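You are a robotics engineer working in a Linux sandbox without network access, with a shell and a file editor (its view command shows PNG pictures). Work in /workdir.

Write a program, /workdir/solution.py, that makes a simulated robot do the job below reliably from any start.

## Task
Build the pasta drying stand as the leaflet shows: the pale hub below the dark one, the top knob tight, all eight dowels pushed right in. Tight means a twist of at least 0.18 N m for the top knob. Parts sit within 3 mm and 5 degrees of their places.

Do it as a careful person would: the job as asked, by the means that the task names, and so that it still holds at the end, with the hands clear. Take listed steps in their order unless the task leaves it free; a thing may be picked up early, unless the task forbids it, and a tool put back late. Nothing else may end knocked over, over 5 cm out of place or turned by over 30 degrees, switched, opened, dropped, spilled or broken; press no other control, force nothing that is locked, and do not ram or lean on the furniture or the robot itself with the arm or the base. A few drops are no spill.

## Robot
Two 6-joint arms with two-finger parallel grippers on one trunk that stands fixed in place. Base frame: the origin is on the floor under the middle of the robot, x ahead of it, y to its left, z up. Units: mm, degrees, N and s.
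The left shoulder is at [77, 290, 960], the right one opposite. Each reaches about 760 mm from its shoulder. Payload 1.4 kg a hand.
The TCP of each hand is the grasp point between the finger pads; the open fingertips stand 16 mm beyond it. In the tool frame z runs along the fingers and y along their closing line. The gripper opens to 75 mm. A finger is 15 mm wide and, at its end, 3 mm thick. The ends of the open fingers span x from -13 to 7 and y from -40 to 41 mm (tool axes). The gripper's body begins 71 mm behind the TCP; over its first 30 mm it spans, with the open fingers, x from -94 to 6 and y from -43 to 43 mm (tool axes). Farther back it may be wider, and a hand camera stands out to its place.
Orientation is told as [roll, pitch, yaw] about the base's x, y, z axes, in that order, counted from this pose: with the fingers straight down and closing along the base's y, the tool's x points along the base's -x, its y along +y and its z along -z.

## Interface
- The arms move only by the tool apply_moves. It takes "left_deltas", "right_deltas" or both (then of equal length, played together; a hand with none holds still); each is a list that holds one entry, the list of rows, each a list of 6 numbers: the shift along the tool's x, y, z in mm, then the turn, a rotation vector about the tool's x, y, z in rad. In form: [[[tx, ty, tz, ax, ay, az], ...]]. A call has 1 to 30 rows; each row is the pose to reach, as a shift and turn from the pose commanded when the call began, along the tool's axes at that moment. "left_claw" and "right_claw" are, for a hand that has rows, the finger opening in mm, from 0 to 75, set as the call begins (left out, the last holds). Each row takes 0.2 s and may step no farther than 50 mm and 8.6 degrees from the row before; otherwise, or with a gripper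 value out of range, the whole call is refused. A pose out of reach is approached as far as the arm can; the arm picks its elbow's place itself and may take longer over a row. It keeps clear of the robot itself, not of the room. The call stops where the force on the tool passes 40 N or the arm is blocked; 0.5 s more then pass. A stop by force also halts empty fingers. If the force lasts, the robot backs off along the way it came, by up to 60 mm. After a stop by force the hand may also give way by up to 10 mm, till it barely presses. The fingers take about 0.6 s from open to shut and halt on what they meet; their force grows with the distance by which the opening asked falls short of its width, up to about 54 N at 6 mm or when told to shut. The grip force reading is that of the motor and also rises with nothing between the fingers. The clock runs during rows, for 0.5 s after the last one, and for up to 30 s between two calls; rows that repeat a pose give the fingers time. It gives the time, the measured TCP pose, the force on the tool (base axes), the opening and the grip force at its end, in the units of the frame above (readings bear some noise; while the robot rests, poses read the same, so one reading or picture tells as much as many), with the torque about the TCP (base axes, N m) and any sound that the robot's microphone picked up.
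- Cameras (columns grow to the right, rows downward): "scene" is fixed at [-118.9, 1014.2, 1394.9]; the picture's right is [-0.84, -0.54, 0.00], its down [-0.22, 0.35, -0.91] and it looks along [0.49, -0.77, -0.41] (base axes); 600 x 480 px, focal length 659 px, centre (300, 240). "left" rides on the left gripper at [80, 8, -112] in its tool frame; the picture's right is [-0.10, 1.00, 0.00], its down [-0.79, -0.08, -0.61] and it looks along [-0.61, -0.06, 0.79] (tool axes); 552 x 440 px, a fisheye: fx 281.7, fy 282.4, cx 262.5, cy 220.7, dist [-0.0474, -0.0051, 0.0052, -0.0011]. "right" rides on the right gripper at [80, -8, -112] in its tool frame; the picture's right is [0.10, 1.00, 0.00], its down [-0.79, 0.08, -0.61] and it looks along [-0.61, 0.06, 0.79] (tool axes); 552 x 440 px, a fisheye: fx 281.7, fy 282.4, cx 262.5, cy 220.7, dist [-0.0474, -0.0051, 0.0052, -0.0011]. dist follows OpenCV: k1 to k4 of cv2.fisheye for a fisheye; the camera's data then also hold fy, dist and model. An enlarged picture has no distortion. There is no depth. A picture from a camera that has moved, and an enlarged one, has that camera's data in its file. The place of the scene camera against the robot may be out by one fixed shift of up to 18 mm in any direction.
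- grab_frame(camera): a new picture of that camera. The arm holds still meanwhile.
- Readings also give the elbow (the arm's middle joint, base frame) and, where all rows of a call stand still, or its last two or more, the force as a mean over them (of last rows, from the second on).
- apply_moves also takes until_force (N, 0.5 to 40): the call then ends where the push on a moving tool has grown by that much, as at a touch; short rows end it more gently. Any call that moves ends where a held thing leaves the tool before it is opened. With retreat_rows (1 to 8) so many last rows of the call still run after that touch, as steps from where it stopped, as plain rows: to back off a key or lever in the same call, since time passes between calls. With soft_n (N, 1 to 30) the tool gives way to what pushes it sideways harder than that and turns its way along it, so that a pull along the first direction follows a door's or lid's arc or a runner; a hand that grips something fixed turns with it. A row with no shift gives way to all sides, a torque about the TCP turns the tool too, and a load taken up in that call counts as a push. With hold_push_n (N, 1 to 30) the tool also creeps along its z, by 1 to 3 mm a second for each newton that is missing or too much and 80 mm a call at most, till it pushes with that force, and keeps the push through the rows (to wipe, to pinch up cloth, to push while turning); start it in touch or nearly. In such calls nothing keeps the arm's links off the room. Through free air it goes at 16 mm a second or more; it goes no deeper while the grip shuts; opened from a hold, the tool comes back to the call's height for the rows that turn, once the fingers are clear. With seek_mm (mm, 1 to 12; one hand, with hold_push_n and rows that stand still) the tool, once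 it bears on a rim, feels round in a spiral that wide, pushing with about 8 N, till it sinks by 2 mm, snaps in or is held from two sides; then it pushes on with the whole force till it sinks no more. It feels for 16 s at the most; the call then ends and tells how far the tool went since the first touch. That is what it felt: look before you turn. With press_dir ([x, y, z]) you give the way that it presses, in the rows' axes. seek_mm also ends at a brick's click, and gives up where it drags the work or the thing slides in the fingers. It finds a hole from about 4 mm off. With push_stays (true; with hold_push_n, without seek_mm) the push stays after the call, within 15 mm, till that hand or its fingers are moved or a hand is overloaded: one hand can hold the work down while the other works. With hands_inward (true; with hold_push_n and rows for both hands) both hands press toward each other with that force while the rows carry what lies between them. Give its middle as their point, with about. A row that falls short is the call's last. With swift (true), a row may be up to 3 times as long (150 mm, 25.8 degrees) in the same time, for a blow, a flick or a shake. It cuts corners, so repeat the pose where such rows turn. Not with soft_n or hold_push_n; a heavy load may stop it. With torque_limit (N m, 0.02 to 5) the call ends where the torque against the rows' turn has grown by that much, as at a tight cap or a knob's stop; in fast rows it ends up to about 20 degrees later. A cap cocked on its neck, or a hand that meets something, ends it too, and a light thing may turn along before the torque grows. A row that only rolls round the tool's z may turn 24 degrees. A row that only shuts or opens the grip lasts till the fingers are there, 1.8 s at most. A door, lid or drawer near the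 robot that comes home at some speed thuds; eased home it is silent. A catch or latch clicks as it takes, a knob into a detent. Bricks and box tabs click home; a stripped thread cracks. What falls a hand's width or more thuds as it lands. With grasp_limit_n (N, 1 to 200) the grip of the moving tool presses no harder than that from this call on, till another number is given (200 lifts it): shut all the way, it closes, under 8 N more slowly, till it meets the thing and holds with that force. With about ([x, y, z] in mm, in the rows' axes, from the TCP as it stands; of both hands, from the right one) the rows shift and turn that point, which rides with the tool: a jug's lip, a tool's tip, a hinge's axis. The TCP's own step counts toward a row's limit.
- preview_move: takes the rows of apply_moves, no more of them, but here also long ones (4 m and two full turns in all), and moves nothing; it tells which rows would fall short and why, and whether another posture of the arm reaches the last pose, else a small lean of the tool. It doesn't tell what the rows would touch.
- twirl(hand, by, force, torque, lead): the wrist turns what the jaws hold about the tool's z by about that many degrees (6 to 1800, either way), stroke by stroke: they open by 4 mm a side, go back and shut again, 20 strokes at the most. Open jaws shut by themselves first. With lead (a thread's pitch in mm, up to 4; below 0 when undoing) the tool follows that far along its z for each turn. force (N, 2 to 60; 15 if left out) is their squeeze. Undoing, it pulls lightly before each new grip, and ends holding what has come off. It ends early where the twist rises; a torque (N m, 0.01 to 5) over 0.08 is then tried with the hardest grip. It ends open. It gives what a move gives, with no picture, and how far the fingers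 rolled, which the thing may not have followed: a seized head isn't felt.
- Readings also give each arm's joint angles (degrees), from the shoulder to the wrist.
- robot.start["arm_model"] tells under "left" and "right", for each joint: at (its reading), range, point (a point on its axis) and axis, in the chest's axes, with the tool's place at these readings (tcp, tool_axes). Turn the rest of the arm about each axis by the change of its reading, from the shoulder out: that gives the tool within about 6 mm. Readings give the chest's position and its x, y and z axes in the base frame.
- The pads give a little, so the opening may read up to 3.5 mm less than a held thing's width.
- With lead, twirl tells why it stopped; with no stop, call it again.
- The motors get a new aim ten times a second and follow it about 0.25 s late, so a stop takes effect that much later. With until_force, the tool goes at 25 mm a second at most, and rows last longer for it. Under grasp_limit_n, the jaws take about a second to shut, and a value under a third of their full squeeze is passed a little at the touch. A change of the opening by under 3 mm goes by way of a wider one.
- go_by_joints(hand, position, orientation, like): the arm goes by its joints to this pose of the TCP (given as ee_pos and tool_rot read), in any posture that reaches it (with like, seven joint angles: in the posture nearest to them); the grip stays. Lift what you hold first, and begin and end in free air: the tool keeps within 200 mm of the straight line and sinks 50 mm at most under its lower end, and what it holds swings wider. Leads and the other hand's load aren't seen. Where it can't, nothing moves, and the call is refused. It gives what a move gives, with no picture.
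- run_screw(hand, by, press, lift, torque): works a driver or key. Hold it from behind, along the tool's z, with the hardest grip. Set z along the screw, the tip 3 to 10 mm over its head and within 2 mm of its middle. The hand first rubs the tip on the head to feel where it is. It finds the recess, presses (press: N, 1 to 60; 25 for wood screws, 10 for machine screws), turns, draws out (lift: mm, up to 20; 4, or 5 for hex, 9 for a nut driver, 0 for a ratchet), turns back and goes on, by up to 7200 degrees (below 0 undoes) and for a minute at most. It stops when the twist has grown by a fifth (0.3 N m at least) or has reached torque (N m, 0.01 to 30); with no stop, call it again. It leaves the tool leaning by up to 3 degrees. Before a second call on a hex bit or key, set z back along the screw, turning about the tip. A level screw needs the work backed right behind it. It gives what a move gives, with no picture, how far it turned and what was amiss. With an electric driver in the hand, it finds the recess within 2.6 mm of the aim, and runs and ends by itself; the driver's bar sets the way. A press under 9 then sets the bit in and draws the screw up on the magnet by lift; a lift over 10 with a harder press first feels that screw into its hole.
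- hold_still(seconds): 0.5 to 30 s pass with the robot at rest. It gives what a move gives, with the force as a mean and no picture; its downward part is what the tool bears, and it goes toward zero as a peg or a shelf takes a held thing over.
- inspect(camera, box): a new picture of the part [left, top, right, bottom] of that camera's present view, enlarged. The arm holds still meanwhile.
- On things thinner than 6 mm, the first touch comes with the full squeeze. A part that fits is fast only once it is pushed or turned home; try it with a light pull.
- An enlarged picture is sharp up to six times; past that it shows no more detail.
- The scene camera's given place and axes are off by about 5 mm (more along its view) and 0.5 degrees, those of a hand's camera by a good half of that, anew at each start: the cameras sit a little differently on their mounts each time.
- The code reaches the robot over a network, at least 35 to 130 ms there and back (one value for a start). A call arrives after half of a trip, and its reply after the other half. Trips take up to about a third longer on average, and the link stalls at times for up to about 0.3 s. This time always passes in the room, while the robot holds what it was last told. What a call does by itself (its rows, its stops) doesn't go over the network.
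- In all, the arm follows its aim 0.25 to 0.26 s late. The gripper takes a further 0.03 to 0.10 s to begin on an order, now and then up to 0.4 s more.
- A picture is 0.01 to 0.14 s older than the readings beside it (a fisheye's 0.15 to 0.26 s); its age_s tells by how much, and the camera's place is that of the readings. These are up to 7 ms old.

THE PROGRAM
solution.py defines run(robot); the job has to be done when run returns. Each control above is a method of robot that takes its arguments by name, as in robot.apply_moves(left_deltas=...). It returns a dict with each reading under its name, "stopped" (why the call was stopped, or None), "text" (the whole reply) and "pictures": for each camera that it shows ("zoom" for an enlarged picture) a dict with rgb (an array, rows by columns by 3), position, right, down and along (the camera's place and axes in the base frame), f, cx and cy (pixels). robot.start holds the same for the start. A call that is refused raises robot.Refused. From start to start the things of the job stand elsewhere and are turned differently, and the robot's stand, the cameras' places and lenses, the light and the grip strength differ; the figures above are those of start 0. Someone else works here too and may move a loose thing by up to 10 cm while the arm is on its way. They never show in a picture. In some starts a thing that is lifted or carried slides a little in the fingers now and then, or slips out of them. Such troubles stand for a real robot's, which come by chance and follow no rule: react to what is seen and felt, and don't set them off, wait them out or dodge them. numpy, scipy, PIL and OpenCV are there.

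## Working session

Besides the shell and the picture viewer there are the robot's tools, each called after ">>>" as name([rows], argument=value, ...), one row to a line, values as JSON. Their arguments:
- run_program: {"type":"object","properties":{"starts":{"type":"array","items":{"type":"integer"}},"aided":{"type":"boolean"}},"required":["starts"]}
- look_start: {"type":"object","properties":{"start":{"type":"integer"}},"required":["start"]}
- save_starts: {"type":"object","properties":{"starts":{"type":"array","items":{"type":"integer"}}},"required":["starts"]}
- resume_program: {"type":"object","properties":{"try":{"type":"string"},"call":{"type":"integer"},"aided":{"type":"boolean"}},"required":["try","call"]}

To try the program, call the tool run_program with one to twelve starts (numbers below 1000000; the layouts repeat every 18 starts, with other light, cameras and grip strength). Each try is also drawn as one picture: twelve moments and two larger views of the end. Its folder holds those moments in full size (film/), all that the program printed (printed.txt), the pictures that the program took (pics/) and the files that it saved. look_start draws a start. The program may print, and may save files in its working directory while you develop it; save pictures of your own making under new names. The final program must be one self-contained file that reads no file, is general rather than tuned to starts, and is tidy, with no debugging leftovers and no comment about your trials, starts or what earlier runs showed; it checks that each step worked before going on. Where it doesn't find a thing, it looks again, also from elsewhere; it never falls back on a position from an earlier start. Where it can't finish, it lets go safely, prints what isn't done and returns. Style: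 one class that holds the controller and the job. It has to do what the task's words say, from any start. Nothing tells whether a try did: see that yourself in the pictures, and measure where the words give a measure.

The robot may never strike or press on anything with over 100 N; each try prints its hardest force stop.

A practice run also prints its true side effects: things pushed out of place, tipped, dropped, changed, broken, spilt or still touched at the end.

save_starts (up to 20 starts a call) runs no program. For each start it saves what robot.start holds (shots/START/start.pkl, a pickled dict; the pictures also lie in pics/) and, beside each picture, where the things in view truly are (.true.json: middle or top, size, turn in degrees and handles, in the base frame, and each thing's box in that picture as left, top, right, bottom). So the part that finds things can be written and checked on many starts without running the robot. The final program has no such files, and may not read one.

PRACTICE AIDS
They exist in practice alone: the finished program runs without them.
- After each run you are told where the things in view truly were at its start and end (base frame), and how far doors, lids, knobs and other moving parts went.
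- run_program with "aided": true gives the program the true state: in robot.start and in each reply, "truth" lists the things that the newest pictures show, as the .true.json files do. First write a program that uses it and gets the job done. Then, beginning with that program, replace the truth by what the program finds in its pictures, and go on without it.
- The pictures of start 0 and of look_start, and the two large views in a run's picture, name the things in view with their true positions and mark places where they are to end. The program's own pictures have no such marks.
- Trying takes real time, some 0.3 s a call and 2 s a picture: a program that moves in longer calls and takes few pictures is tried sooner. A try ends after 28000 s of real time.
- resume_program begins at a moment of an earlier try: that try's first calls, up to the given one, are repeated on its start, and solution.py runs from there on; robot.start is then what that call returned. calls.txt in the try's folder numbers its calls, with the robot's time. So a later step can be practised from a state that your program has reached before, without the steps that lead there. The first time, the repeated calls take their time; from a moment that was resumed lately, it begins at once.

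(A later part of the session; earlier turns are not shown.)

```bash
cd /workdir && cat src/a_space.py src/b_shapes.py
```

```text
"""Builds the pasta drying stand of the leaflet with two arms and their hand cameras.

Units are mm, degrees and N. Poses are 4 x 4 matrices; most helpers also take stacks of them.
"""
import itertools
from collections import namedtuple

import cv2
import numpy as np
from scipy.linalg import block_diag
from scipy.sparse.csgraph import dijkstra
from scipy.spatial import ConvexHull
from scipy.spatial.distance import cdist
from scipy.spatial.transform import Rotation

TABLE = 740.0
EYE = np.eye(4)


# ---------------------------------------------------------------- poses

def pose(rotation, position):
    m = np.zeros(np.broadcast_shapes(np.shape(rotation)[:-2], np.shape(position)[:-1]) + (4, 4))
    m[..., :3, :3], m[..., :3, 3], m[..., 3, 3] = rotation, position, 1.0
    return m


def shift(x=0.0, y=0.0, z=0.0):
    return pose(EYE[:3, :3], np.stack(np.broadcast_arrays(x, y, z), -1))


def rot(axis, degrees):
    c, s = np.cos(np.radians(degrees)), np.sin(np.radians(degrees))
    i, j = ((1, 2), (2, 0), (0, 1))["xyz".index(axis)]
    m = np.tile(EYE, np.shape(c) + (1, 1))
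    m[..., i, i], m[..., j, j], m[..., i, j], m[..., j, i] = c, c, -s, s
    return m


def turns(step, stop=360):
    return rot("z", np.arange(0.0, stop, step))


def inv(m):
    back = m[..., :3, :3].swapaxes(-1, -2)
    return pose(back, -(back @ m[..., :3, 3:])[..., 0])


def carry(m, points):
    return np.asarray(points, float) @ m[..., :3, :3].swapaxes(-1, -2) + (
        m[..., None, :3, 3] if np.ndim(points) > 1 else m[..., :3, 3])


def twist(m):
    """A pose as a shift and a rotation vector (rad)."""
    turns = Rotation.from_matrix(m[..., :3, :3].reshape(-1, 3, 3)).as_rotvec()
    return np.concatenate([m[..., :3, 3], turns.reshape(m.shape[:-2] + (3,))], -1)


def untwist(v):
    turns = Rotation.from_rotvec(v[..., 3:].reshape(-1, 3)).as_matrix()
    return pose(turns.reshape(v.shape[:-1] + (3, 3)), v[..., :3])


def adjoint(m):
    r, (x, y, z) = m[:3, :3], m[:3, 3]
    a = np.zeros((6, 6))
    a[:3, :3], a[3:, 3:], a[:3, 3:] = r, r, np.array([[0, -z, y], [z, 0, -x], [-y, x, 0]]) @ r
    return a


def between(a, b, shares):
    """Poses on the straight way from a to b."""
    return a @ untwist(np.asarray(shares, float)[..., None] * twist(inv(a) @ b))


def apart(a, b):
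    """The distance and the angle between two poses."""
    step = twist(inv(a) @ b)
    return np.linalg.norm(step[..., :3], axis=-1), np.degrees(np.linalg.norm(step[..., 3:], axis=-1))


def angle(a, b):
    return np.degrees(np.arccos(np.clip(dot(unit(a), unit(b)), -1, 1)))


def unit(v):
    v = np.asarray(v, float)
    return v / np.maximum(np.linalg.norm(v, axis=-1, keepdims=True), 1e-12)


def dot(a, b):
    return (a * b).sum(-1)


def grid(*axes):
    """All combinations of the given values, as one flat array for each axis."""
    return [a.ravel() for a in np.meshgrid(*axes, indexing="ij")]


def spread(mm, degrees):
    """Standard deviations of a pose along and about its own axes."""
    return np.r_[np.broadcast_to(mm, 3), np.radians(np.broadcast_to(degrees, 3))]


# ---------------------------------------------------------------- arm kinematics

SIDE = {"left": -1.0, "right": 1.0}
DOWN = pose(np.diag([-1.0, 1.0, -1.0]), [0, 0, 0])
FLANGE = pose([[0, 0, 1], [0, 1, 0], [-1, 0, 0]], [166.3, 0, -44])
JOINT_LOW = np.array([-100.0, -60.0, 16.0, -88.0, 8.0, -118.0])
JOINT_HIGH = np.array([100.0, 118.0, 165.0, 88.0, 172.0, 118.0])


def pointing(yaw, tilt, roll=0.0):
    """A tool rolled about its fingers, then tilted from straight down toward the heading `yaw`."""
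    return rot("z", yaw) @ rot("y", -np.asarray(tilt)) @ rot("z", roll) @ DOWN


def links(hand, q):
    """The frames of the six joints and of the tool."""
    s, q = SIDE[hand], np.moveaxis(q, -1, 0)
    steps = (shift(60, -300 * s, 960) @ rot("z", s * q[0]), shift(20) @ rot("y", q[1]),
             shift(z=264) @ rot("y", q[2] - 90), shift(245, 0, 60) @ rot("y", q[3]),
             shift(74) @ rot("z", -s * (q[4] - 90)), rot("x", s * q[5]), FLANGE)
    return list(itertools.accumulate(steps, np.matmul))


def forward(hand, q):
    return links(hand, q)[-1]


def inverse(hand, tool):
    """The joint angles for a tool pose, NaN where it is out of reach."""
    s, flange = SIDE[hand], tool @ inv(FLANGE)
    x, y, z = np.moveaxis(flange[..., :3, 3] - [60, -300 * s, 960], -1, 0)
    heading = np.degrees(np.arctan2(y, x))
    r = rot("z", -heading) @ flange
    pitch, yaw = np.arctan2(-r[..., 2, 0], r[..., 0, 0]), np.arcsin(np.clip(r[..., 1, 0], -1, 1))
    roll = np.arctan2(-r[..., 1, 2], r[..., 1, 1])
    u, v = np.hypot(x, y) - 20 - 74 * np.cos(pitch), z + 74 * np.sin(pitch)
    upper, fore, span = 264.0, np.hypot(245, 60), np.hypot(u, v)
    span = np.where((span > 30) & (span < upper + fore - 0.01), span, np.nan)
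    shoulder = np.arctan2(u, v) - np.arccos((upper ** 2 + span ** 2 - fore ** 2) / (2 * upper * span))
    elbow = np.pi + np.arctan2(60, 245) - np.arccos((upper ** 2 + fore ** 2 - span ** 2) / (2 * upper * fore))
    return np.degrees(np.stack([s * np.radians(heading), shoulder, elbow, pitch - shoulder - elbow + np.pi / 2,
                                np.pi / 2 - s * yaw, s * roll], -1))


def leeway(q):
    """How many degrees the joints are from their nearest limit."""
    return np.nan_to_num(np.minimum(q - JOINT_LOW, JOINT_HIGH - q), nan=-99.0).min(-1)


def joint_axes(hand, frames):
    s = SIDE[hand]
    return np.stack([sign * f[..., :3, i] for f, i, sign in zip(frames, (2, 1, 1, 1, 2, 0), (s, 1, 1, 1, -s, s))], -2)


def joint_slopes(hand, q):
    """How the tool moves, in its own axes, for a degree of each joint."""
    frames = links(hand, q)
    axes, tool = joint_axes(hand, frames), frames[-1]
    arms = tool[:3, 3] - np.array([f[:3, 3] for f in frames[:6]])
    return np.radians(np.c_[np.cross(axes, arms) @ tool[:3, :3], axes @ tool[:3, :3]].T)


def joint_loads(hand, q):
    """The torque (N m) that the arm's weight puts on each joint."""
    frames = links(hand, q)
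    axes, loads = joint_axes(hand, frames), np.zeros(np.shape(q))
    masses = ([0, 0, 132], 1.3), ([122, 0, 55], 1.0), ([55, 0, 40], 0.45), ([5, 0, 0], 0.4), ([70, 0, 0], 0.7)
    for link, (centre, mass) in enumerate(masses, 1):
        for j in range(link + 1):
            arm = carry(frames[link], centre) - frames[j][..., :3, 3]
            loads[..., j] += dot(np.cross(arm, [0, 0, -9.81e-3 * mass]), axes[..., j, :])
    return loads
from a_space import *


# ---------------------------------------------------------------- colours

TABLE_RGB = np.array([78.6, 95.0, 111.0])
# Hue (degrees, in the plane of log red/green and log blue/green) and the saturation from which a colour counts.
COLOURS = {"wood": (-58, 0.13), "dark": (-42, 0.10), "green": (-151, 0.2), "red": (-6, 0.4), "blue": (140, 0.36),
           "white": (0, -1), "steel": (0, -1), "hand": (0, -1), "table": (140, 0.06)}
HUES = np.array(list(COLOURS.values()), np.float32)
INDEX = {name: i for i, name in enumerate(COLOURS)}


def likeness(rgb, colour):
    """How well pixels match a colour (its INDEX), from 0 to 1."""
    green = rgb[..., 1] + 3
    a, b = np.log((rgb[..., 0] + 3) / green), np.log((rgb[..., 2] + 3) / green)
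    hue, least = np.radians(HUES[colour, 0]), HUES[colour, 1]
    along, across = a * np.cos(hue) + b * np.sin(hue), b * np.cos(hue) - a * np.sin(hue)
    off = np.square(across / (0.08 + 0.35 * np.abs(along)))
    tinted = np.clip((along - least) / 0.1, 0, 1) * np.exp(-np.minimum(off * off, 30))
    bright = np.clip((green - 70) / 40, 0, 1)
    shade = np.where(colour == INDEX["hand"], 1 - bright, bright)
    return np.where(least > 0, tinted, np.exp(-np.minimum(np.square((a * a + b * b) / 0.15 ** 2), 30)) * shade)


# ---------------------------------------------------------------- shapes

def polygon(radius, sides, phase=0.0):
    a = np.radians(phase + 360.0 / sides * np.arange(sides))
    return radius * np.c_[np.cos(a), np.sin(a)]


def rectangle(width, height):
    return np.array([[1, 1], [-1, 1], [-1, -1], [1, -1]]) * [width / 2, height / 2]


class Shape:
    """A part as points along its rounded edges (for the cameras), convex solids and a filling of balls."""
    CORNER, RIM, FLANK = range(3)

    def __init__(self, colour, step=2.0):
        self.colour, self.step = colour, step
        self.rows, self.solids, self.corners, self.balls = np.zeros((0, 15)), [], [], np.zeros((0, 4))

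    def paint(self, colour):
        self.colour = colour
        return self

    def fill(self, radius, x=0.0, y=0.0, z=0.0):
        centres = np.transpose(grid(x, y, z))
        self.balls = np.vstack([self.balls, np.c_[centres, np.full(len(centres), radius)]])
        return self

    def add(self, at, centre, tangent, n1, n2, radius, kind):
        vectors = [np.broadcast_to(v, centre.shape) @ at[:3, :3].T for v in (tangent, n1, n2)]
        extra = np.tile([radius, kind, INDEX[self.colour]], (len(centre), 1))
        self.rows = np.vstack([self.rows, np.hstack([carry(at, centre), *vectors, extra])])

    def line(self, at, a, b, n1, n2, radius, kind):
        a, b, n1, n2 = (np.asarray(v, float) for v in (a, b, n1, n2))
        length = np.linalg.norm(b - a)
        along = np.linspace(1.2 / length, 1 - 1.2 / length, max(int(length / self.step), 4))[:, None]
        inset = radius * (n1 + n2) / (1 + n1 @ n2) if kind == self.CORNER else 0
        self.add(at, a + along * (b - a) - inset, unit(b - a), n1, n2, radius, kind)

    def hull(self, points, inset=0.0):
        planes = np.unique(ConvexHull(points).equations.round(4), axis=0)
        self.solids.append(np.c_[planes[:, :3], -planes[:, 3] - inset])
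        self.corners.append(np.asarray(points, float))
        return self

    def solid(self, outline, z0, z1, at=EYE, inset=0.0):
        return self.hull(carry(at, np.vstack([np.c_[outline, np.full(len(outline), z)] for z in (z0, z1)])), inset)

    def prism(self, outline, z0, z1, bevel=0.5, at=EYE, convex=True):
        outline = np.asarray(outline, float)
        d = unit(np.roll(outline, -1, 0) - outline)
        for i, (a, b) in enumerate(zip(outline, np.roll(outline, -1, 0))):
            n, before = [d[i, 1], -d[i, 0], 0], [d[i - 1, 1], -d[i - 1, 0], 0]
            self.line(at, [*a, z0], [*b, z0], n, [0, 0, -1], bevel, self.CORNER)
            self.line(at, [*a, z1], [*b, z1], n, [0, 0, 1], bevel, self.CORNER)
            self.line(at, [*a, z0], [*a, z1], n, before, bevel, self.CORNER)
        return self.solid(outline, z0, z1, at, 0.3 * bevel) if convex else self

    def circle(self, radius):
        ring = polygon(1.0, max(int(6.3 * radius / self.step), 28))
        return np.c_[ring, np.zeros(len(ring))], np.c_[-ring[:, 1], ring[:, 0], np.zeros(len(ring))]

    def cylinder(self, radius, z0, z1, bevels=(0.4, 0.4)):
        out, tangent = self.circle(radius)
        for z, up, bevel in ((z0, -1, bevels[0]), (z1, 1, bevels[1])):
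            self.add(EYE, out * (radius - bevel) + [0, 0, z - up * bevel], tangent, out, [0, 0, up], bevel, self.CORNER)
        ends = [0, 0, z0 + bevels[0]], [0, 0, z1 - bevels[1]]
        for a, b in (ends, ends[::-1]):
            self.line(EYE, a, b, [0, 0, 0], [0, 0, 0], radius, self.FLANK)
        return self.solid(polygon(radius, 12), z0 + bevels[0] / 3, z1 - bevels[1] / 3)

    def round_hole(self, radius, at):
        out, tangent = self.circle(radius)
        self.add(at, out * radius, tangent, [0, 0, 1], -out, 0.0, self.RIM)
        return self

    def square_hole(self, width, at):
        corners = np.c_[rectangle(width, width), np.zeros(4)]
        for a, b in zip(corners, np.roll(corners, -1, 0)):
            self.line(at, a, b, [0, 0, 1], -unit(a + b), 0.0, self.RIM)
        return self

    def bore(self, width, height):
        return self.square_hole(width, shift(z=height / 2)).square_hole(width, rot("x", 180) @ shift(z=height / 2))

    def outline(self, eye):
        """The edge points that face an eye: places, tangents, the way out of the material, colours and kinds.

        The kind is 0 on the outline, 1 on a crease between two faces in sight and 2 on a hole's rim."""
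        centre, tangent, n1, n2 = (self.rows[:, i:i + 3] for i in (0, 3, 6, 9))
        radius, kind = self.rows[:, 12], self.rows[:, 13]
        ray = eye - centre
        across = ray - dot(ray, tangent)[:, None] * tangent
        side = unit(np.cross(tangent, ray))
        a, b = dot(unit(ray), n1), dot(unit(ray), n2)
        corner, rim, flank = (kind == k for k in (self.CORNER, self.RIM, self.FLANK))
        side *= np.where(dot(side, np.where(rim[:, None], n2, n1 + n2)) < 0, -1, 1)[:, None]
        crease = corner & (a > 0) & (b > 0)
        near = (radius / np.maximum(np.linalg.norm(across, axis=1), radius + 1e-6))[:, None]
        out = np.where(crease[:, None], unit(n1 + n2), side * np.sqrt(1 - near ** 2) + unit(across) * near)
        keep = flank | rim & (a > 0.15) | corner & (np.maximum(a, b) > 0) & ~(
            crease & ((radius > 1.6) | (np.minimum(a, b) < 0.08)))
        points = centre + radius[:, None] * out
        return points[keep], tangent[keep], side[keep], self.rows[keep, 14].astype(int), (crease + 2 * rim)[keep]

    def hides(self, points, eye, margin=-0.1):
        """Which of the points lie behind the solids, grown by a margin, as seen from an eye."""
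        hidden = np.zeros(len(points), bool)
        for planes in self.solids:
            start = points @ planes[:, :3].T - planes[:, 3] - margin
            end = planes[:, :3] @ eye - planes[:, 3] - margin
            if (end < 0).all() or ((end > 0) & (start.min(0) > 0)).any():
                continue
            cut = start / np.where(np.abs(start - end) < 1e-9, 1e-9, start - end)
            enter = np.where(start > 0, np.where(end > 0, 2.0, cut), 0.0).max(1)
            leave = np.where((start <= 0) & (end > 0), cut, 1.0).min(1)
            hidden |= enter < leave
        return hidden

    def distance(self, points):
        """A lower bound for the points' distance from the solids."""
        return np.min([(points @ planes[:, :3].T - planes[:, 3]).max(-1) for planes in self.solids], 0)


def bar(notch_up):
    at = rot("x", 90 if notch_up else -90)
    shape = Shape("wood").prism([[-130, -15], [130, -15], [130, 15], [22.35, 15], [22.35, 0], [-22.35, 0],
                                 [-22.35, 15], [-130, 15]], -22, 22, 0.5, at, convex=False)
    for x, y, width, height in ((0, -7.5, 260, 15), (76.2, 0, 107.6, 30), (-76.2, 0, 107.6, 30)):
        shape.solid(rectangle(width, height) + [x, y], -22, 22, at)
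    return shape.square_hole(18.65, shift(z=0 if notch_up else 15)).fill(15, np.linspace(-118, 118, 13), (-10, 10))


def hub(colour, phase):
    shape = Shape(colour, 1.5).prism(polygon(28 / np.cos(np.pi / 8), 8, 22.5), -14, 14, 0.4).bore(14.5, 28)
    for k in range(4):
        shape.round_hole(5.32, rot("z", phase + 90 * k) @ shift(28) @ rot("y", 90))
    return shape.fill(14, (-12, 12), (-12, 12))


def finger(side):
    """Sections of a finger: place along the tool, back edge, inner and outer face."""
    sections = ((16, -2.95, 0, 3.45), (-11.23, -29.2, 1.17, 8.16), (-40, -54, 3.05, 20.1), (-55, -94, 3, 25),
                (-66, -94, 3, 25))
    rings = [np.array([[6.4, side * inner, z], [6.4, side * outer, z], [back, side * outer, z], [back, side * inner, z]])
             for z, back, inner, outer in sections]
    shape = Shape("hand", 1.5)
    for k, (a, b) in enumerate(zip(rings, rings[1:])):
        shape.hull(np.vstack([a, b]))
        normals = [unit(np.cross(b[j] - a[j], a[(j + 1) % 4] - a[j])) * side for j in range(4)]
        for j in (0, 1, 3) if k < 2 else ():
            shape.line(EYE, a[j], b[j], normals[j], normals[j - 1], 0.3, Shape.CORNER)
        if k == 0:
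            shape.line(EYE, a[0] - [0, side * 0.7, 0], a[1] + [0, side * 0.7, 0], normals[0], [0, 0, 1], 0.3,
                       Shape.CORNER)
    for radius, x, y, z in ((2, (-1, 4.5), 1.8, 14), (2.7, (-11, -4, 3.7), 3, 4), (3.6, (-25, -12, 3), 4.6, -11),
                            (6, (-35, -17, 0), 8, -25), (9, (-45, -24, -3), 11.5, -40),
                            (11, (-83, -57, -31, -5), 14, -59)):
        shape.fill(radius, x, side * y, z)
    return shape


CAMERA_BALL = np.array([83, 0, -120, 22])
BARS = ("foot", "cross")
SHAPES = {
    "foot": bar(True).round_hole(4.3, shift(105, 0, 15)),
    "cross": bar(False),
    "post": Shape("wood").prism(rectangle(18, 18), -28.5, 0, 0.8).prism(rectangle(26, 26), 0, 160, 1.7)
    .prism(rectangle(14, 14), 160, 265).paint("steel").cylinder(2.8, 265, 279.5)
    .fill(9, z=-19.5).fill(13, z=np.linspace(13, 147, 8)).fill(7, z=np.linspace(170, 272, 9)),
    "rod": Shape("wood").cylinder(4, -70, 30).paint("blue").cylinder(8, 30, 70, (1.5, 4))
    .fill(4, z=np.linspace(-66, 26, 9)).fill(8, z=(38, 50, 62)),
    "block": Shape("wood").prism(rectangle(50, 50), -15, 15).round_hole(4.75, shift(z=15)),
    "pale": hub("wood", 45),
    "dark": hub("dark", 0),
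    "spacer": Shape("green", 1.5).cylinder(15.78, -20, 20).bore(14.5, 40).fill(15.8, z=(-4, 4)),
    "disc": Shape("white", 1.5).cylinder(23.9, -5, 5, (0.8, 0.8)).bore(14.9, 10).fill(5, (-14, 0, 14), (-14, 0, 14)),
    "knob": Shape("red", 1.5).cylinder(11.8, 0, 17, (0.5, 0.1)).cylinder(16.9, 17, 31, (0.3, 5)).fill(15.5, z=15.5),
    "dowel": Shape("wood").cylinder(5, -80, 80, (1.4, 1.4)).fill(5, z=np.linspace(-75, 75, 13)),
    "rails": Shape("dark").solid(rectangle(16, 44) + [9, 0], 42, 58).solid(rectangle(16, 44) + [9, 0], -58, -42),
    "trunk": Shape("hand").solid(rectangle(410, 890), 0, 866, shift(-40)).solid(polygon(68, 10), 0, 1020, shift(60, 300))
    .solid(polygon(68, 10), 0, 1020, shift(60, -300)),
    "finger+": finger(1),
    "finger-": finger(-1),
    "palm": Shape("hand").solid(rectangle(95, 94), -85, -63, shift(-42)).solid(polygon(29, 10), -195, -80, shift(-44))
    .solid(rectangle(30, 30), -135, -108, shift(88))
    .fill(12, (-78, -44, -6), (-36, 0, 36), -76).fill(31, -44, 0, (-105, -140, -175))
    .fill(19, *CAMERA_BALL[:3]).fill(12, (0, 25, 50), 0, -130),
}
```

```bash
cd /workdir && cat src/c_vision.py
```

```text
from b_shapes import *


# ---------------------------------------------------------------- what is known of the scene

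SEARCH_ORDER = ["knob", "spacer", "disc", "dark", "post", "foot", "cross", "pale", "block", "rod", "dowel", "finger+",
                "finger-"]


class Body:
    """A frame that rides on its parent."""

    def __init__(self, name, local=EYE, parent=None):
        self.name, self.shape, self.local, self.parent, self.slot = name, SHAPES.get(name), local, parent, None

    @property
    def world(self):
        return self.local if self.parent is None else self.parent.world @ self.local

    def chain(self):
        return [self] + (self.parent.chain() if self.parent else [])

    def slopes(self):
        return np.eye(6)

    def nudge(self, step):
        self.local = self.local @ untwist(step)


class Arm(Body):
    """The frame of a tool: where the motors say it is, put right by what the cameras have taught."""
    # Joint offsets, give under load, passing play, place of the arm's foot, place of the tool.
    DOUBT = np.r_[0.5, 0.6, 0.5, 2.4, 1.8, 3.5, 0.1, 0.1, 0.15, 0.4, 0.4, 0.4, [0.13] * 6, spread(2.0, 0.15), spread(0.6, 0.25)]
    PLAY = slice(12, 18)

    def __init__(self, hand):
        super().__init__(hand)
        self.errors, self.joints, self.reading, self.command = np.zeros(len(self.DOUBT)), None, EYE, EYE
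        self.camera, self.held, self.gains, self.balanced = Body("camera", parent=self), None, np.ones(3), False
        self.fingers = [Body(name, parent=self) for name in ("finger+", "finger-")]
        self.parts = self.fingers + [Body("palm", parent=self)]
        self.root, self.drag = shift(60, -300 * SIDE[hand], 900), np.ones((2, 6))
        self.in_step, self.gripping, self.dead_ends = False, False, 0
        self.rest = self.outlook(270, 380, 990, 0, 10)

    def outlook(self, x, y, z, yaw, tilt):
        """Joint angles for a place and a heading that are counted toward the arm's own side."""
        side = -SIDE[self.name]
        return inverse(self.name, shift(x, side * y, z) @ pointing(side * yaw, tilt))

    def first_doubt(self):
        """The readings are set up to give the tool's place, though not its turn, in the middle of the workspace."""
        q, mixing = inverse(self.name, self.root @ shift(320) @ DOWN), np.eye(len(self.DOUBT))
        drift = DOWN[:3, :3] @ joint_slopes(self.name, q)[:3]
        mixing[18:21, :12] = -np.hstack([drift, drift * joint_loads(self.name, q)])
        return mixing * self.DOUBT

    def true_pose(self, q):
        offset, give, play, foot, tool = self.errors.reshape(5, 6)
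        fading = np.exp(-np.abs(q - self.joints).max(-1, keepdims=True) / 25)
        bent = forward(self.name, q + offset + give * joint_loads(self.name, q) + play * fading)
        return self.root @ untwist(foot) @ inv(self.root) @ bent @ untwist(tool)

    def joints_for(self, tool):
        """The motors' angles that truly bring the tool to a pose."""
        q = inverse(self.name, tool)
        q = np.where(np.isnan(q), inverse(self.name, tool @ inv(self.local) @ self.reading), q)
        for _ in range(3):
            q = inverse(self.name, tool @ inv(self.true_pose(q)) @ forward(self.name, q))
        return q

    def slopes(self):
        joints = joint_slopes(self.name, self.joints)
        return np.hstack([joints, joints * joint_loads(self.name, self.joints), joints,
                          adjoint(inv(self.local) @ self.root), np.eye(6)])

    def nudge(self, step):
        self.errors = self.errors + step
        self.local = self.true_pose(self.joints) @ inv(forward(self.name, self.joints)) @ self.reading


class Belief:
    """A Kalman filter over the arms' errors and the poses of cameras and things."""

    def __init__(self):
        self.members, self.cov = [], np.zeros((0, 0))

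    def enlist(self, body, doubt):
        body.slot = slice(len(self.cov), len(self.cov) + len(doubt))
        self.members.append(body)
        self.cov = block_diag(self.cov, doubt @ doubt.T if np.ndim(doubt) > 1 else np.diag(np.square(doubt)))
        return body

    def save(self):
        return self.cov.copy(), [(body, dict(vars(body))) for body in self.members]

    def load(self, saved):
        self.cov, self.members = saved[0].copy(), [body for body, _ in saved[1]]
        for body, fields in saved[1]:
            vars(body).update(fields)

    def slopes(self, body, seen_from=None):
        """How a body moves in its own axes, against the room or another body, with each entry of the state."""
        slopes, back = np.zeros((6, len(self.cov))), inv(body.world)
        for frames, sign in ((body.chain(), 1), (seen_from.chain() if seen_from else [], -1)):
            for frame in frames:
                if frame.slot:
                    slopes[:, frame.slot] += sign * adjoint(back @ frame.world) @ frame.slopes()
        return slopes

    def doubt(self, body, seen_from=None, at=EYE):
        """Standard deviations (mm and degrees) of a frame on a body."""
        slopes = adjoint(inv(at)) @ self.slopes(body, seen_from)
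        return np.sqrt(np.abs(np.diag(slopes @ self.cov @ slopes.T))) / spread(1, 1)

    def loosen(self, body, doubt, at=EYE):
        slopes = adjoint(at) * doubt
        self.cov[body.slot, body.slot] += slopes @ slopes.T

    def reset(self, body, parent, local, doubt):
        body.parent, body.local = parent, local
        self.cov[body.slot], self.cov[:, body.slot] = 0.0, 0.0
        self.loosen(body, doubt)

    def hang(self, body, parent):
        """Lets a body ride on another one from now on."""
        change = np.eye(len(self.cov))
        change[body.slot] = self.slopes(body, parent)
        self.cov = change @ self.cov @ change.T
        body.parent, body.local = parent, inv(parent.world) @ body.world if parent else body.world

    def unsettle(self, arm, degrees):
        play = np.arange(len(self.cov))[arm.slot][Arm.PLAY]
        self.cov[play, play] += np.square(degrees)

    def follow(self, arm, reading, joints):
        """Takes in a new reading of an arm; the farther it went, the less is known of its play."""
        moved = 99.0 if arm.joints is None else np.abs(joints - arm.joints).max()
        fading, play = np.exp(-moved / 25), np.arange(len(self.cov))[arm.slot][Arm.PLAY]
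        self.cov[play] *= fading
        self.cov[:, play] *= fading
        self.unsettle(arm, np.hypot(np.sqrt(1 - fading ** 2) * Arm.DOUBT[Arm.PLAY], min(moved / 0.3, 1) * 0.07))
        step = np.zeros(len(arm.errors))
        step[Arm.PLAY] = (fading - 1) * arm.errors[Arm.PLAY]
        arm.reading, arm.joints = reading, joints
        arm.nudge(step)

    def nudge(self, step):
        for body in self.members:
            if step[body.slot].any():
                body.nudge(step[body.slot])

    def tell(self, body, parent, local, doubt):
        """Takes in that a body stands at a pose against another one."""
        slopes = self.slopes(body, parent)
        off = twist(inv(body.world) @ (parent.world if parent else EYE) @ local)
        gain = np.linalg.solve(slopes @ self.cov @ slopes.T + np.diag(np.square(doubt)), slopes @ self.cov).T
        self.nudge(gain @ off)
        self.cov = self.cov - gain @ slopes @ self.cov

    def align(self, pairs, blockers):
        """Searches each view for its body's patch of colour in turn; each find narrows the search for the next."""
        cov = self.cov
        for view, body in sorted(pairs, key=lambda pair: SEARCH_ORDER.index(pair[1].name)):
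            points, _, side, colour, kind = view.edges(body, blockers, 150)
            points, side, colour = points[kind == 0], side[kind == 0], colour[kind == 0]
            if len(points) < 10:
                continue
            middle = points.mean(0)
            to_middle = adjoint(inv(view.camera.world @ shift(*middle)) @ body.world)[:3]
            slopes = view.slopes(middle[None])[0] @ to_middle @ self.slopes(body, view.camera)
            expected = slopes @ cov @ slopes.T
            if found := view.best_shift(points, side, colour, expected):
                gain = cov @ slopes.T @ np.linalg.inv(expected + found[1])
                self.nudge(gain @ found[0])
                cov = cov - gain @ slopes @ cov

    def fit(self, pairs, blockers, reaches):
        """Moves the belief until the edges of the bodies lie on those in their views. Gives the Sightings."""
        total, sightings, gain = np.zeros(len(self.cov)), [], None
        for reach in reaches:
            sightings = [s for view, body in pairs if (s := Sighting(view, body, blockers, reach)).count > 5]
            if not sightings:
                return []
            slopes = np.vstack([self.slopes(s.body, s.view.camera) for s in sightings])
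            prior = slopes @ self.cov @ slopes.T + block_diag(*[s.slack() for s in sightings])
            now = moved = slopes @ total
            for width in (4, 3, 2, 2, 2):
                normal, pull = zip(*(s.equations(m, width) for s, m in zip(sightings, (moved - now).reshape(-1, 6))))
                normal = block_diag(*normal)
                gain = np.linalg.inv(np.eye(len(prior)) + normal @ prior)
                force = gain @ (np.concatenate(pull) + normal @ now)
                moved = prior @ force
            step = self.cov @ slopes.T @ force - total
            self.nudge(step)
            total += step
        cross = self.cov @ slopes.T
        self.cov = self.cov - cross @ gain @ normal @ cross.T
        self.cov = (self.cov + self.cov.T) / 2
        return sightings


class Sighting:
    """How far the edges in one view lie from where a body's edges are expected."""

    def __init__(self, view, body, blockers, reach):
        self.view, self.body, self.edges = view, body, view.edges(body, blockers)
        points, self.kind, self.count = self.edges[0], self.edges[4], len(self.edges[0])
        if self.count > 5:
            self.offset, self.weight, normal, self.scale, self.plain = view.measure(self.edges, reach)
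            self.slopes = np.c_[normal, np.cross(points, normal)] @ adjoint(inv(view.camera.world) @ body.world)
            self.noise = np.hypot(np.hypot(0.12, 0.35 / self.scale), reach / 8)

    def equations(self, moved, width):
        self.left = self.offset - self.slopes @ moved
        weight = self.weight / (1 + (self.left / (width * self.noise)) ** 2) ** 2 / (12 * self.noise ** 2)
        return (self.slopes.T * weight) @ self.slopes, (self.slopes.T * weight) @ self.offset

    def slack(self):
        """What lens and shape leave open however many edge points are measured."""
        middle = inv(self.body.world) @ self.view.camera.world @ shift(*self.edges[0].mean(0))
        slopes = adjoint(middle) * spread(np.hypot(0.05, 0.15 / np.median(self.scale)), 0.06)
        return slopes @ slopes.T

    def met(self):
        return (np.abs(self.left) < np.hypot(0.35, 0.8 / self.scale)) & (self.weight > 0.1)

    def share(self, kind=0):
        return self.met()[self.kind == kind].sum() / max((self.kind == kind).sum(), 1)

    def mark(self):
        """How well the body is borne out; an edge that is not seen against its own colour does not count against it."""
        weakest = self.weakest((self.kind == 0) & (self.met() | ~self.plain))
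        return min(self.share() - 0.2 * (self.body.name in BARS), weakest + 0.1)

    def weakest(self, outline):
        """The share of an outline that is met on its least met side."""
        normal, met = self.slopes[outline, :3], self.met()[outline]
        ray = unit(carry(inv(self.body.world) @ self.view.camera.world, [0, 0, 0]))
        normal = unit(normal - dot(normal, ray)[:, None] * ray)
        slack = np.eye(3) * 0.7 + np.outer(ray, ray) * len(normal)
        return np.linalg.eigvals(np.linalg.solve(normal.T @ normal + slack, normal[met].T @ normal[met] + slack)).real.min()


# ---------------------------------------------------------------- pictures

CELL = 3.0
MAP_X, MAP_Y = np.arange(130, 880, CELL), np.arange(-690, 690, CELL)


def camera_pose(picture):
    u, _, v = np.linalg.svd(np.c_[picture["right"], picture["down"], picture["along"]])
    return pose(u @ v, picture["position"])


class View:
    """One picture, taken by the camera that the body `camera` stands for."""

    def __init__(self, picture, camera, gains=np.ones(3)):
        self.camera, self.picture = camera, picture
        self.focal = np.array([picture["f"], picture.get("fy", picture["f"])])
        self.centre = np.array([picture["cx"], picture["cy"]]) - 0.5
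        self.dist = picture.get("dist") if picture.get("model") == "fisheye" else None
        self.levels = [cv2.GaussianBlur((picture["rgb"] * gains).astype(np.float32), (0, 0), 0.7)]
        self.size = np.array(picture["rgb"].shape[1::-1])

    def project(self, points):
        """Pixels of points given in the camera's axes."""
        if self.dist is None:
            return points[:, :2] / np.maximum(points[:, 2:], 1.0) * self.focal + self.centre
        r = np.maximum(np.hypot(points[:, 0], points[:, 1]), 1e-9)
        off_axis = np.arctan2(r, points[:, 2])
        bent = off_axis * np.polyval(np.r_[self.dist[::-1], 1], np.minimum(off_axis, 1.4) ** 2)
        return points[:, :2] * (bent / r)[:, None] * self.focal + self.centre

    def slopes(self, points):
        here = self.project(points)
        return np.stack([self.project(points + 0.01 * e) - here for e in np.eye(3)], -1) / 0.01

    def pixels(self, world_points):
        return self.project(carry(inv(self.camera.world), world_points))

    def contains(self, pixels, border=2.0):
        inside = ((pixels > border) & (pixels < self.size - 1 - border)).all(-1)
        if self.dist is not None:
            inside &= np.linalg.norm((pixels - self.centre) / self.focal, axis=-1) < 0.98
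        return inside

    def level(self, level):
        while len(self.levels) <= level:
            self.levels.append(cv2.pyrDown(self.levels[-1]))
        return self.levels[level]

    def sample(self, pixels, level=0):
        return cv2.remap(self.level(level), (pixels / 2 ** level).astype(np.float32), None, cv2.INTER_LINEAR,
                         borderMode=cv2.BORDER_REPLICATE)

    def from_above(self, height):
        """The picture laid out on the map of the table at a height, and where it has something to show."""
        pixels = self.pixels(np.transpose(grid(MAP_X, MAP_Y, height))).reshape(len(MAP_X), len(MAP_Y), 2)
        return self.sample(pixels), self.contains(pixels)

    def white_balance(self):
        """Gains that give the table its known colour, or None if too little of it shows."""
        rgb, inside = self.from_above(TABLE)
        rgb = rgb[inside & (rgb[..., 2] > 1.1 * rgb[..., 0]) & (rgb[..., 2] > 45)]
        if len(rgb) < 500:
            return None
        return TABLE_RGB / np.median(rgb, 0)

    def edges(self, body, blockers, limit=500):
        """The body's edge points that the view should show, in the camera's axes."""
        to_camera = inv(self.camera.world) @ body.world
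        eye = inv(to_camera)[:3, 3]
        points, tangent, side, colour, kind = body.shape.outline(eye)
        seen = carry(to_camera, points)
        sharp = np.linalg.norm(seen, axis=1) < self.focal[0] * (1.8 if body.name == "dowel" else 2.6)
        keep = np.flatnonzero((seen[:, 2] > 20) & sharp & self.contains(self.project(seen)))
        keep = keep[(np.arange(len(keep)) % (len(keep) // limit + 1) == 0) | (kind[keep] == 2)]
        lifted = points + unit(eye - points) * 0.6 + side * 0.15
        for other in [body] + [b for b in blockers if b is not body]:
            if len(keep):
                m = inv(other.world) @ body.world
                keep = keep[~other.shape.hides(carry(m, lifted[keep]), carry(m, eye))]
        turn = to_camera[:3, :3].T
        return seen[keep], tangent[keep] @ turn, side[keep] @ turn, colour[keep], kind[keep]

    def measure(self, edges, reach):
        """Looks across each edge point for the edge in the picture, within about `reach` mm.

        Gives how far off it lies (mm), its weight, the direction of that offset, the pixels per mm and whether
        both sides have the body's colour."""
        points, tangent, side, colour, kind = edges
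        here, slopes, crease = self.project(points), self.slopes(points), kind == 1
        along = unit(np.einsum("nij,nj->ni", slopes, tangent))
        across = np.c_[-along[:, 1], along[:, 0]]
        gradient = np.einsum("ni,nij->nj", across, slopes)
        flip = np.where(dot(gradient, side) < 0, -1, 1)[:, None]
        across, gradient = across * flip, gradient * flip
        scale = np.linalg.norm(gradient, axis=1)
        stride = max(np.median(scale) * reach / 9, 0.7)
        level = int(np.clip(np.log2(stride / 0.9), 0, 4))
        steps = np.arange(-14, 15) * stride
        line = here[:, None] + steps[:, None] * across[:, None]
        profile = sum(self.sample(line + along[:, None] * k * 1.5 * 2 ** level, level) for k in (-1, 0, 1)) / 3
        rise = np.linalg.norm(profile[:, 2:] - profile[:, :-2], axis=2)
        contrast = rise / (profile[:, 1:-1].mean(2) + 20)
        before, mid, after = rise[:, 1:-3], rise[:, 2:-2], rise[:, 3:-1]
        peak = (mid >= before) & (mid > after) & self.contains(line[:, 3:-3])
        bend = np.minimum(before + after - 2 * mid, -1e-6)
        offset = (steps[3:-3] + stride * np.clip((before - after) / (2 * bend), -0.5, 0.5)) / scale[:, None]
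        like, deep = (likeness(rgb, colour[:, None]) for rgb in (
            profile, self.sample(line[:, :-6] - (1.6 * scale[:, None] * across)[:, None], level)))
        inner = np.max([like[:, :-6], like[:, 1:-5], 0.5 * deep], 0)
        inner = np.where(crease[:, None], inner * np.maximum(like[:, 6:], like[:, 5:-1]), inner)
        strength = np.sqrt(np.clip((contrast[:, 2:-2] - 0.03) / 0.2, 0, 1)) * inner * peak
        span = np.maximum(reach, 2.5 / scale)
        best = np.arange(len(points)), (strength * np.exp(-(offset / span[:, None]) ** 2 * 1.5)).argmax(1)
        plain = np.minimum(like[:, 10:13].max(1), like[:, 17:21].mean(1)) > 0.4
        return offset[best], strength[best] * np.where(crease, 0.5, 1), gradient / scale[:, None], scale, plain

    def on_table(self, body, blockers):
        """The share of a body's outline that has the table behind it."""
        points, _, side, _, kind = self.edges(body, blockers)
        if not (kind == 0).any():
            return 0.0
        outside = self.project((points + side * (2 + points[:, 2:] / 150))[kind == 0])
        return np.mean(likeness(self.sample(outside[:, None]), INDEX["table"]) > 0.2)

    def bare(self, body, blockers):
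        """Whether the table shows where a body should be."""
        points, eye = carry(body.world, body.shape.balls[:, :3]), self.camera.world[:3, 3]
        for other in blockers:
            if other is not body and len(points):
                back = inv(other.world)
                points = points[~other.shape.hides(carry(back, points), carry(back, eye))]
        pixels = self.pixels(points)
        pixels = pixels[self.contains(pixels)]
        return len(pixels) > 0 and np.mean(likeness(self.sample(pixels[:, None]), INDEX["table"]) > 0.3) > 0.6

    def best_shift(self, points, side, colour, expected):
        """The shift in pixels, and its covariance, that lays an outline round its colours; None if none is needed or found."""
        here = self.project(points)
        outward = self.project(points + side) - here
        scale = np.median(np.linalg.norm(outward, axis=1))
        reach = 3.5 * np.sqrt(np.linalg.eigvalsh(expected).max())
        if reach < 3 * scale:
            return None
        level = int(np.clip(np.log2(min(reach / 14, 2.5 * scale)), 0, 4))
        picture, span = self.level(level), min(int(reach / 2 ** level) + 3, 90)
        score = np.zeros((2 * span + 1,) * 2, np.float32)
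        for c in np.unique(colour):
            patch = cv2.copyMakeBorder(likeness(picture, c).astype(np.float32), *[span] * 4, cv2.BORDER_REPLICATE)
            for sign in (1, -1):
                at = np.rint(here / 2 ** level - sign * unit(outward) * max(1.5, 2 * scale / 2 ** level))[colour == c]
                for x, y in np.clip(at.astype(int), 0, np.array(picture.shape[1::-1]) - 1):
                    score += sign / len(points) * patch[y:y + 2 * span + 1, x:x + 2 * span + 1]
        shifts = np.transpose(grid(*[np.arange(-span, span + 1)] * 2))[:, ::-1] * 2.0 ** level
        floor = np.eye(2) * (4 ** level + scale ** 2)
        odds = 25 * score.ravel() - 0.25 * dot(shifts @ np.linalg.inv(expected + floor), shifts)
        if odds.max() < 25 * 0.33:
            return None
        weights = np.exp(odds - odds.max())
        return np.average(shifts, 0, weights), 2 * np.cov(shifts.T, aweights=weights, bias=True) + floor

    def spot(self, shape, rest, hidden):
        """Scores and places on the table where a shape in a resting pose would explain a patch of its colours.

        What shows in the hidden cells of the map speaks neither for nor against a place."""
        patch = np.min([np.max([likeness(rgb, INDEX[colour]) for colour in rest.colours], 0) * inside
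                        for rgb, inside in map(self.from_above, TABLE + np.array(rest.heights))], 0).astype(np.float32)
        patch[hidden] = 0
        if (patch > 0.3).sum() < 15:
            return []
        size = int(np.linalg.norm(carry(rest.pose, np.vstack(shape.corners))[:, :2], axis=1).max() / CELL) + 5
        x, y, width, height = cv2.boundingRect(cv2.dilate((patch > 0.3).astype(np.uint8), np.ones((size, size))))
        patch, hidden = (cells[y:y + height, x:x + width].astype(np.float32) for cells in (patch, hidden))
        scores, yaws = [], np.arange(0, rest.symmetry, 5) - rest.symmetry // 2
        for yaw in yaws:
            inside = footprint(shape, rot("z", yaw) @ rest.pose, (2 * size + 1,) * 2, [-size * CELL] * 2)
            ring = cv2.dilate(inside, np.ones((7, 7))) - cv2.dilate(inside, np.ones((3, 3)))
            scores.append(sum(cv2.filter2D(cells, -1, kernel, borderType=cv2.BORDER_CONSTANT) for cells, kernel in (
                (patch, inside / inside.sum() - ring / ring.sum()), (hidden, 0.25 * inside / inside.sum()))))
        best, turn, found = np.max(scores, 0), np.argmax(scores, 0), []
        while len(found) < 3 and best.max() > 0.45:
            i, j = np.unravel_index(best.argmax(), best.shape)
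            found.append((best.max(), shift(MAP_X[i + y], MAP_Y[j + x], TABLE) @ rot("z", yaws[turn[i, j]]) @ rest.pose))
            taken = footprint(shape, found[-1][1], best.shape, [MAP_X[y], MAP_Y[x]])
            best[cv2.dilate(taken, np.ones((9, 9))) > 0] = 0
        return found

    def shadow(self, body, height):
        """The cells of the map at a height that a body hides."""
        eye = self.camera.world[:3, 3]
        rays = [carry(body.world, corners) - eye for corners in body.shape.corners]
        return paint([eye + ray * (eye[2] - TABLE - height) / np.maximum(-ray[:, 2:], 15) for ray in rays])


def paint(solids, size=(len(MAP_X), len(MAP_Y)), origin=(MAP_X[0], MAP_Y[0])):
    """The cells of a map that lie under convex solids, each given by its corners."""
    cells = np.zeros(size, np.float32)
    for corners in solids:
        outline = (corners[:, :2] - origin)[:, ::-1] / CELL
        cv2.fillConvexPoly(cells, cv2.convexHull(np.rint(outline * 16).astype(np.int32)), 1.0, shift=4)
    return cells


def footprint(shape, at, *window):
    return paint([carry(at, corners) for corners in shape.corners], *window)
```

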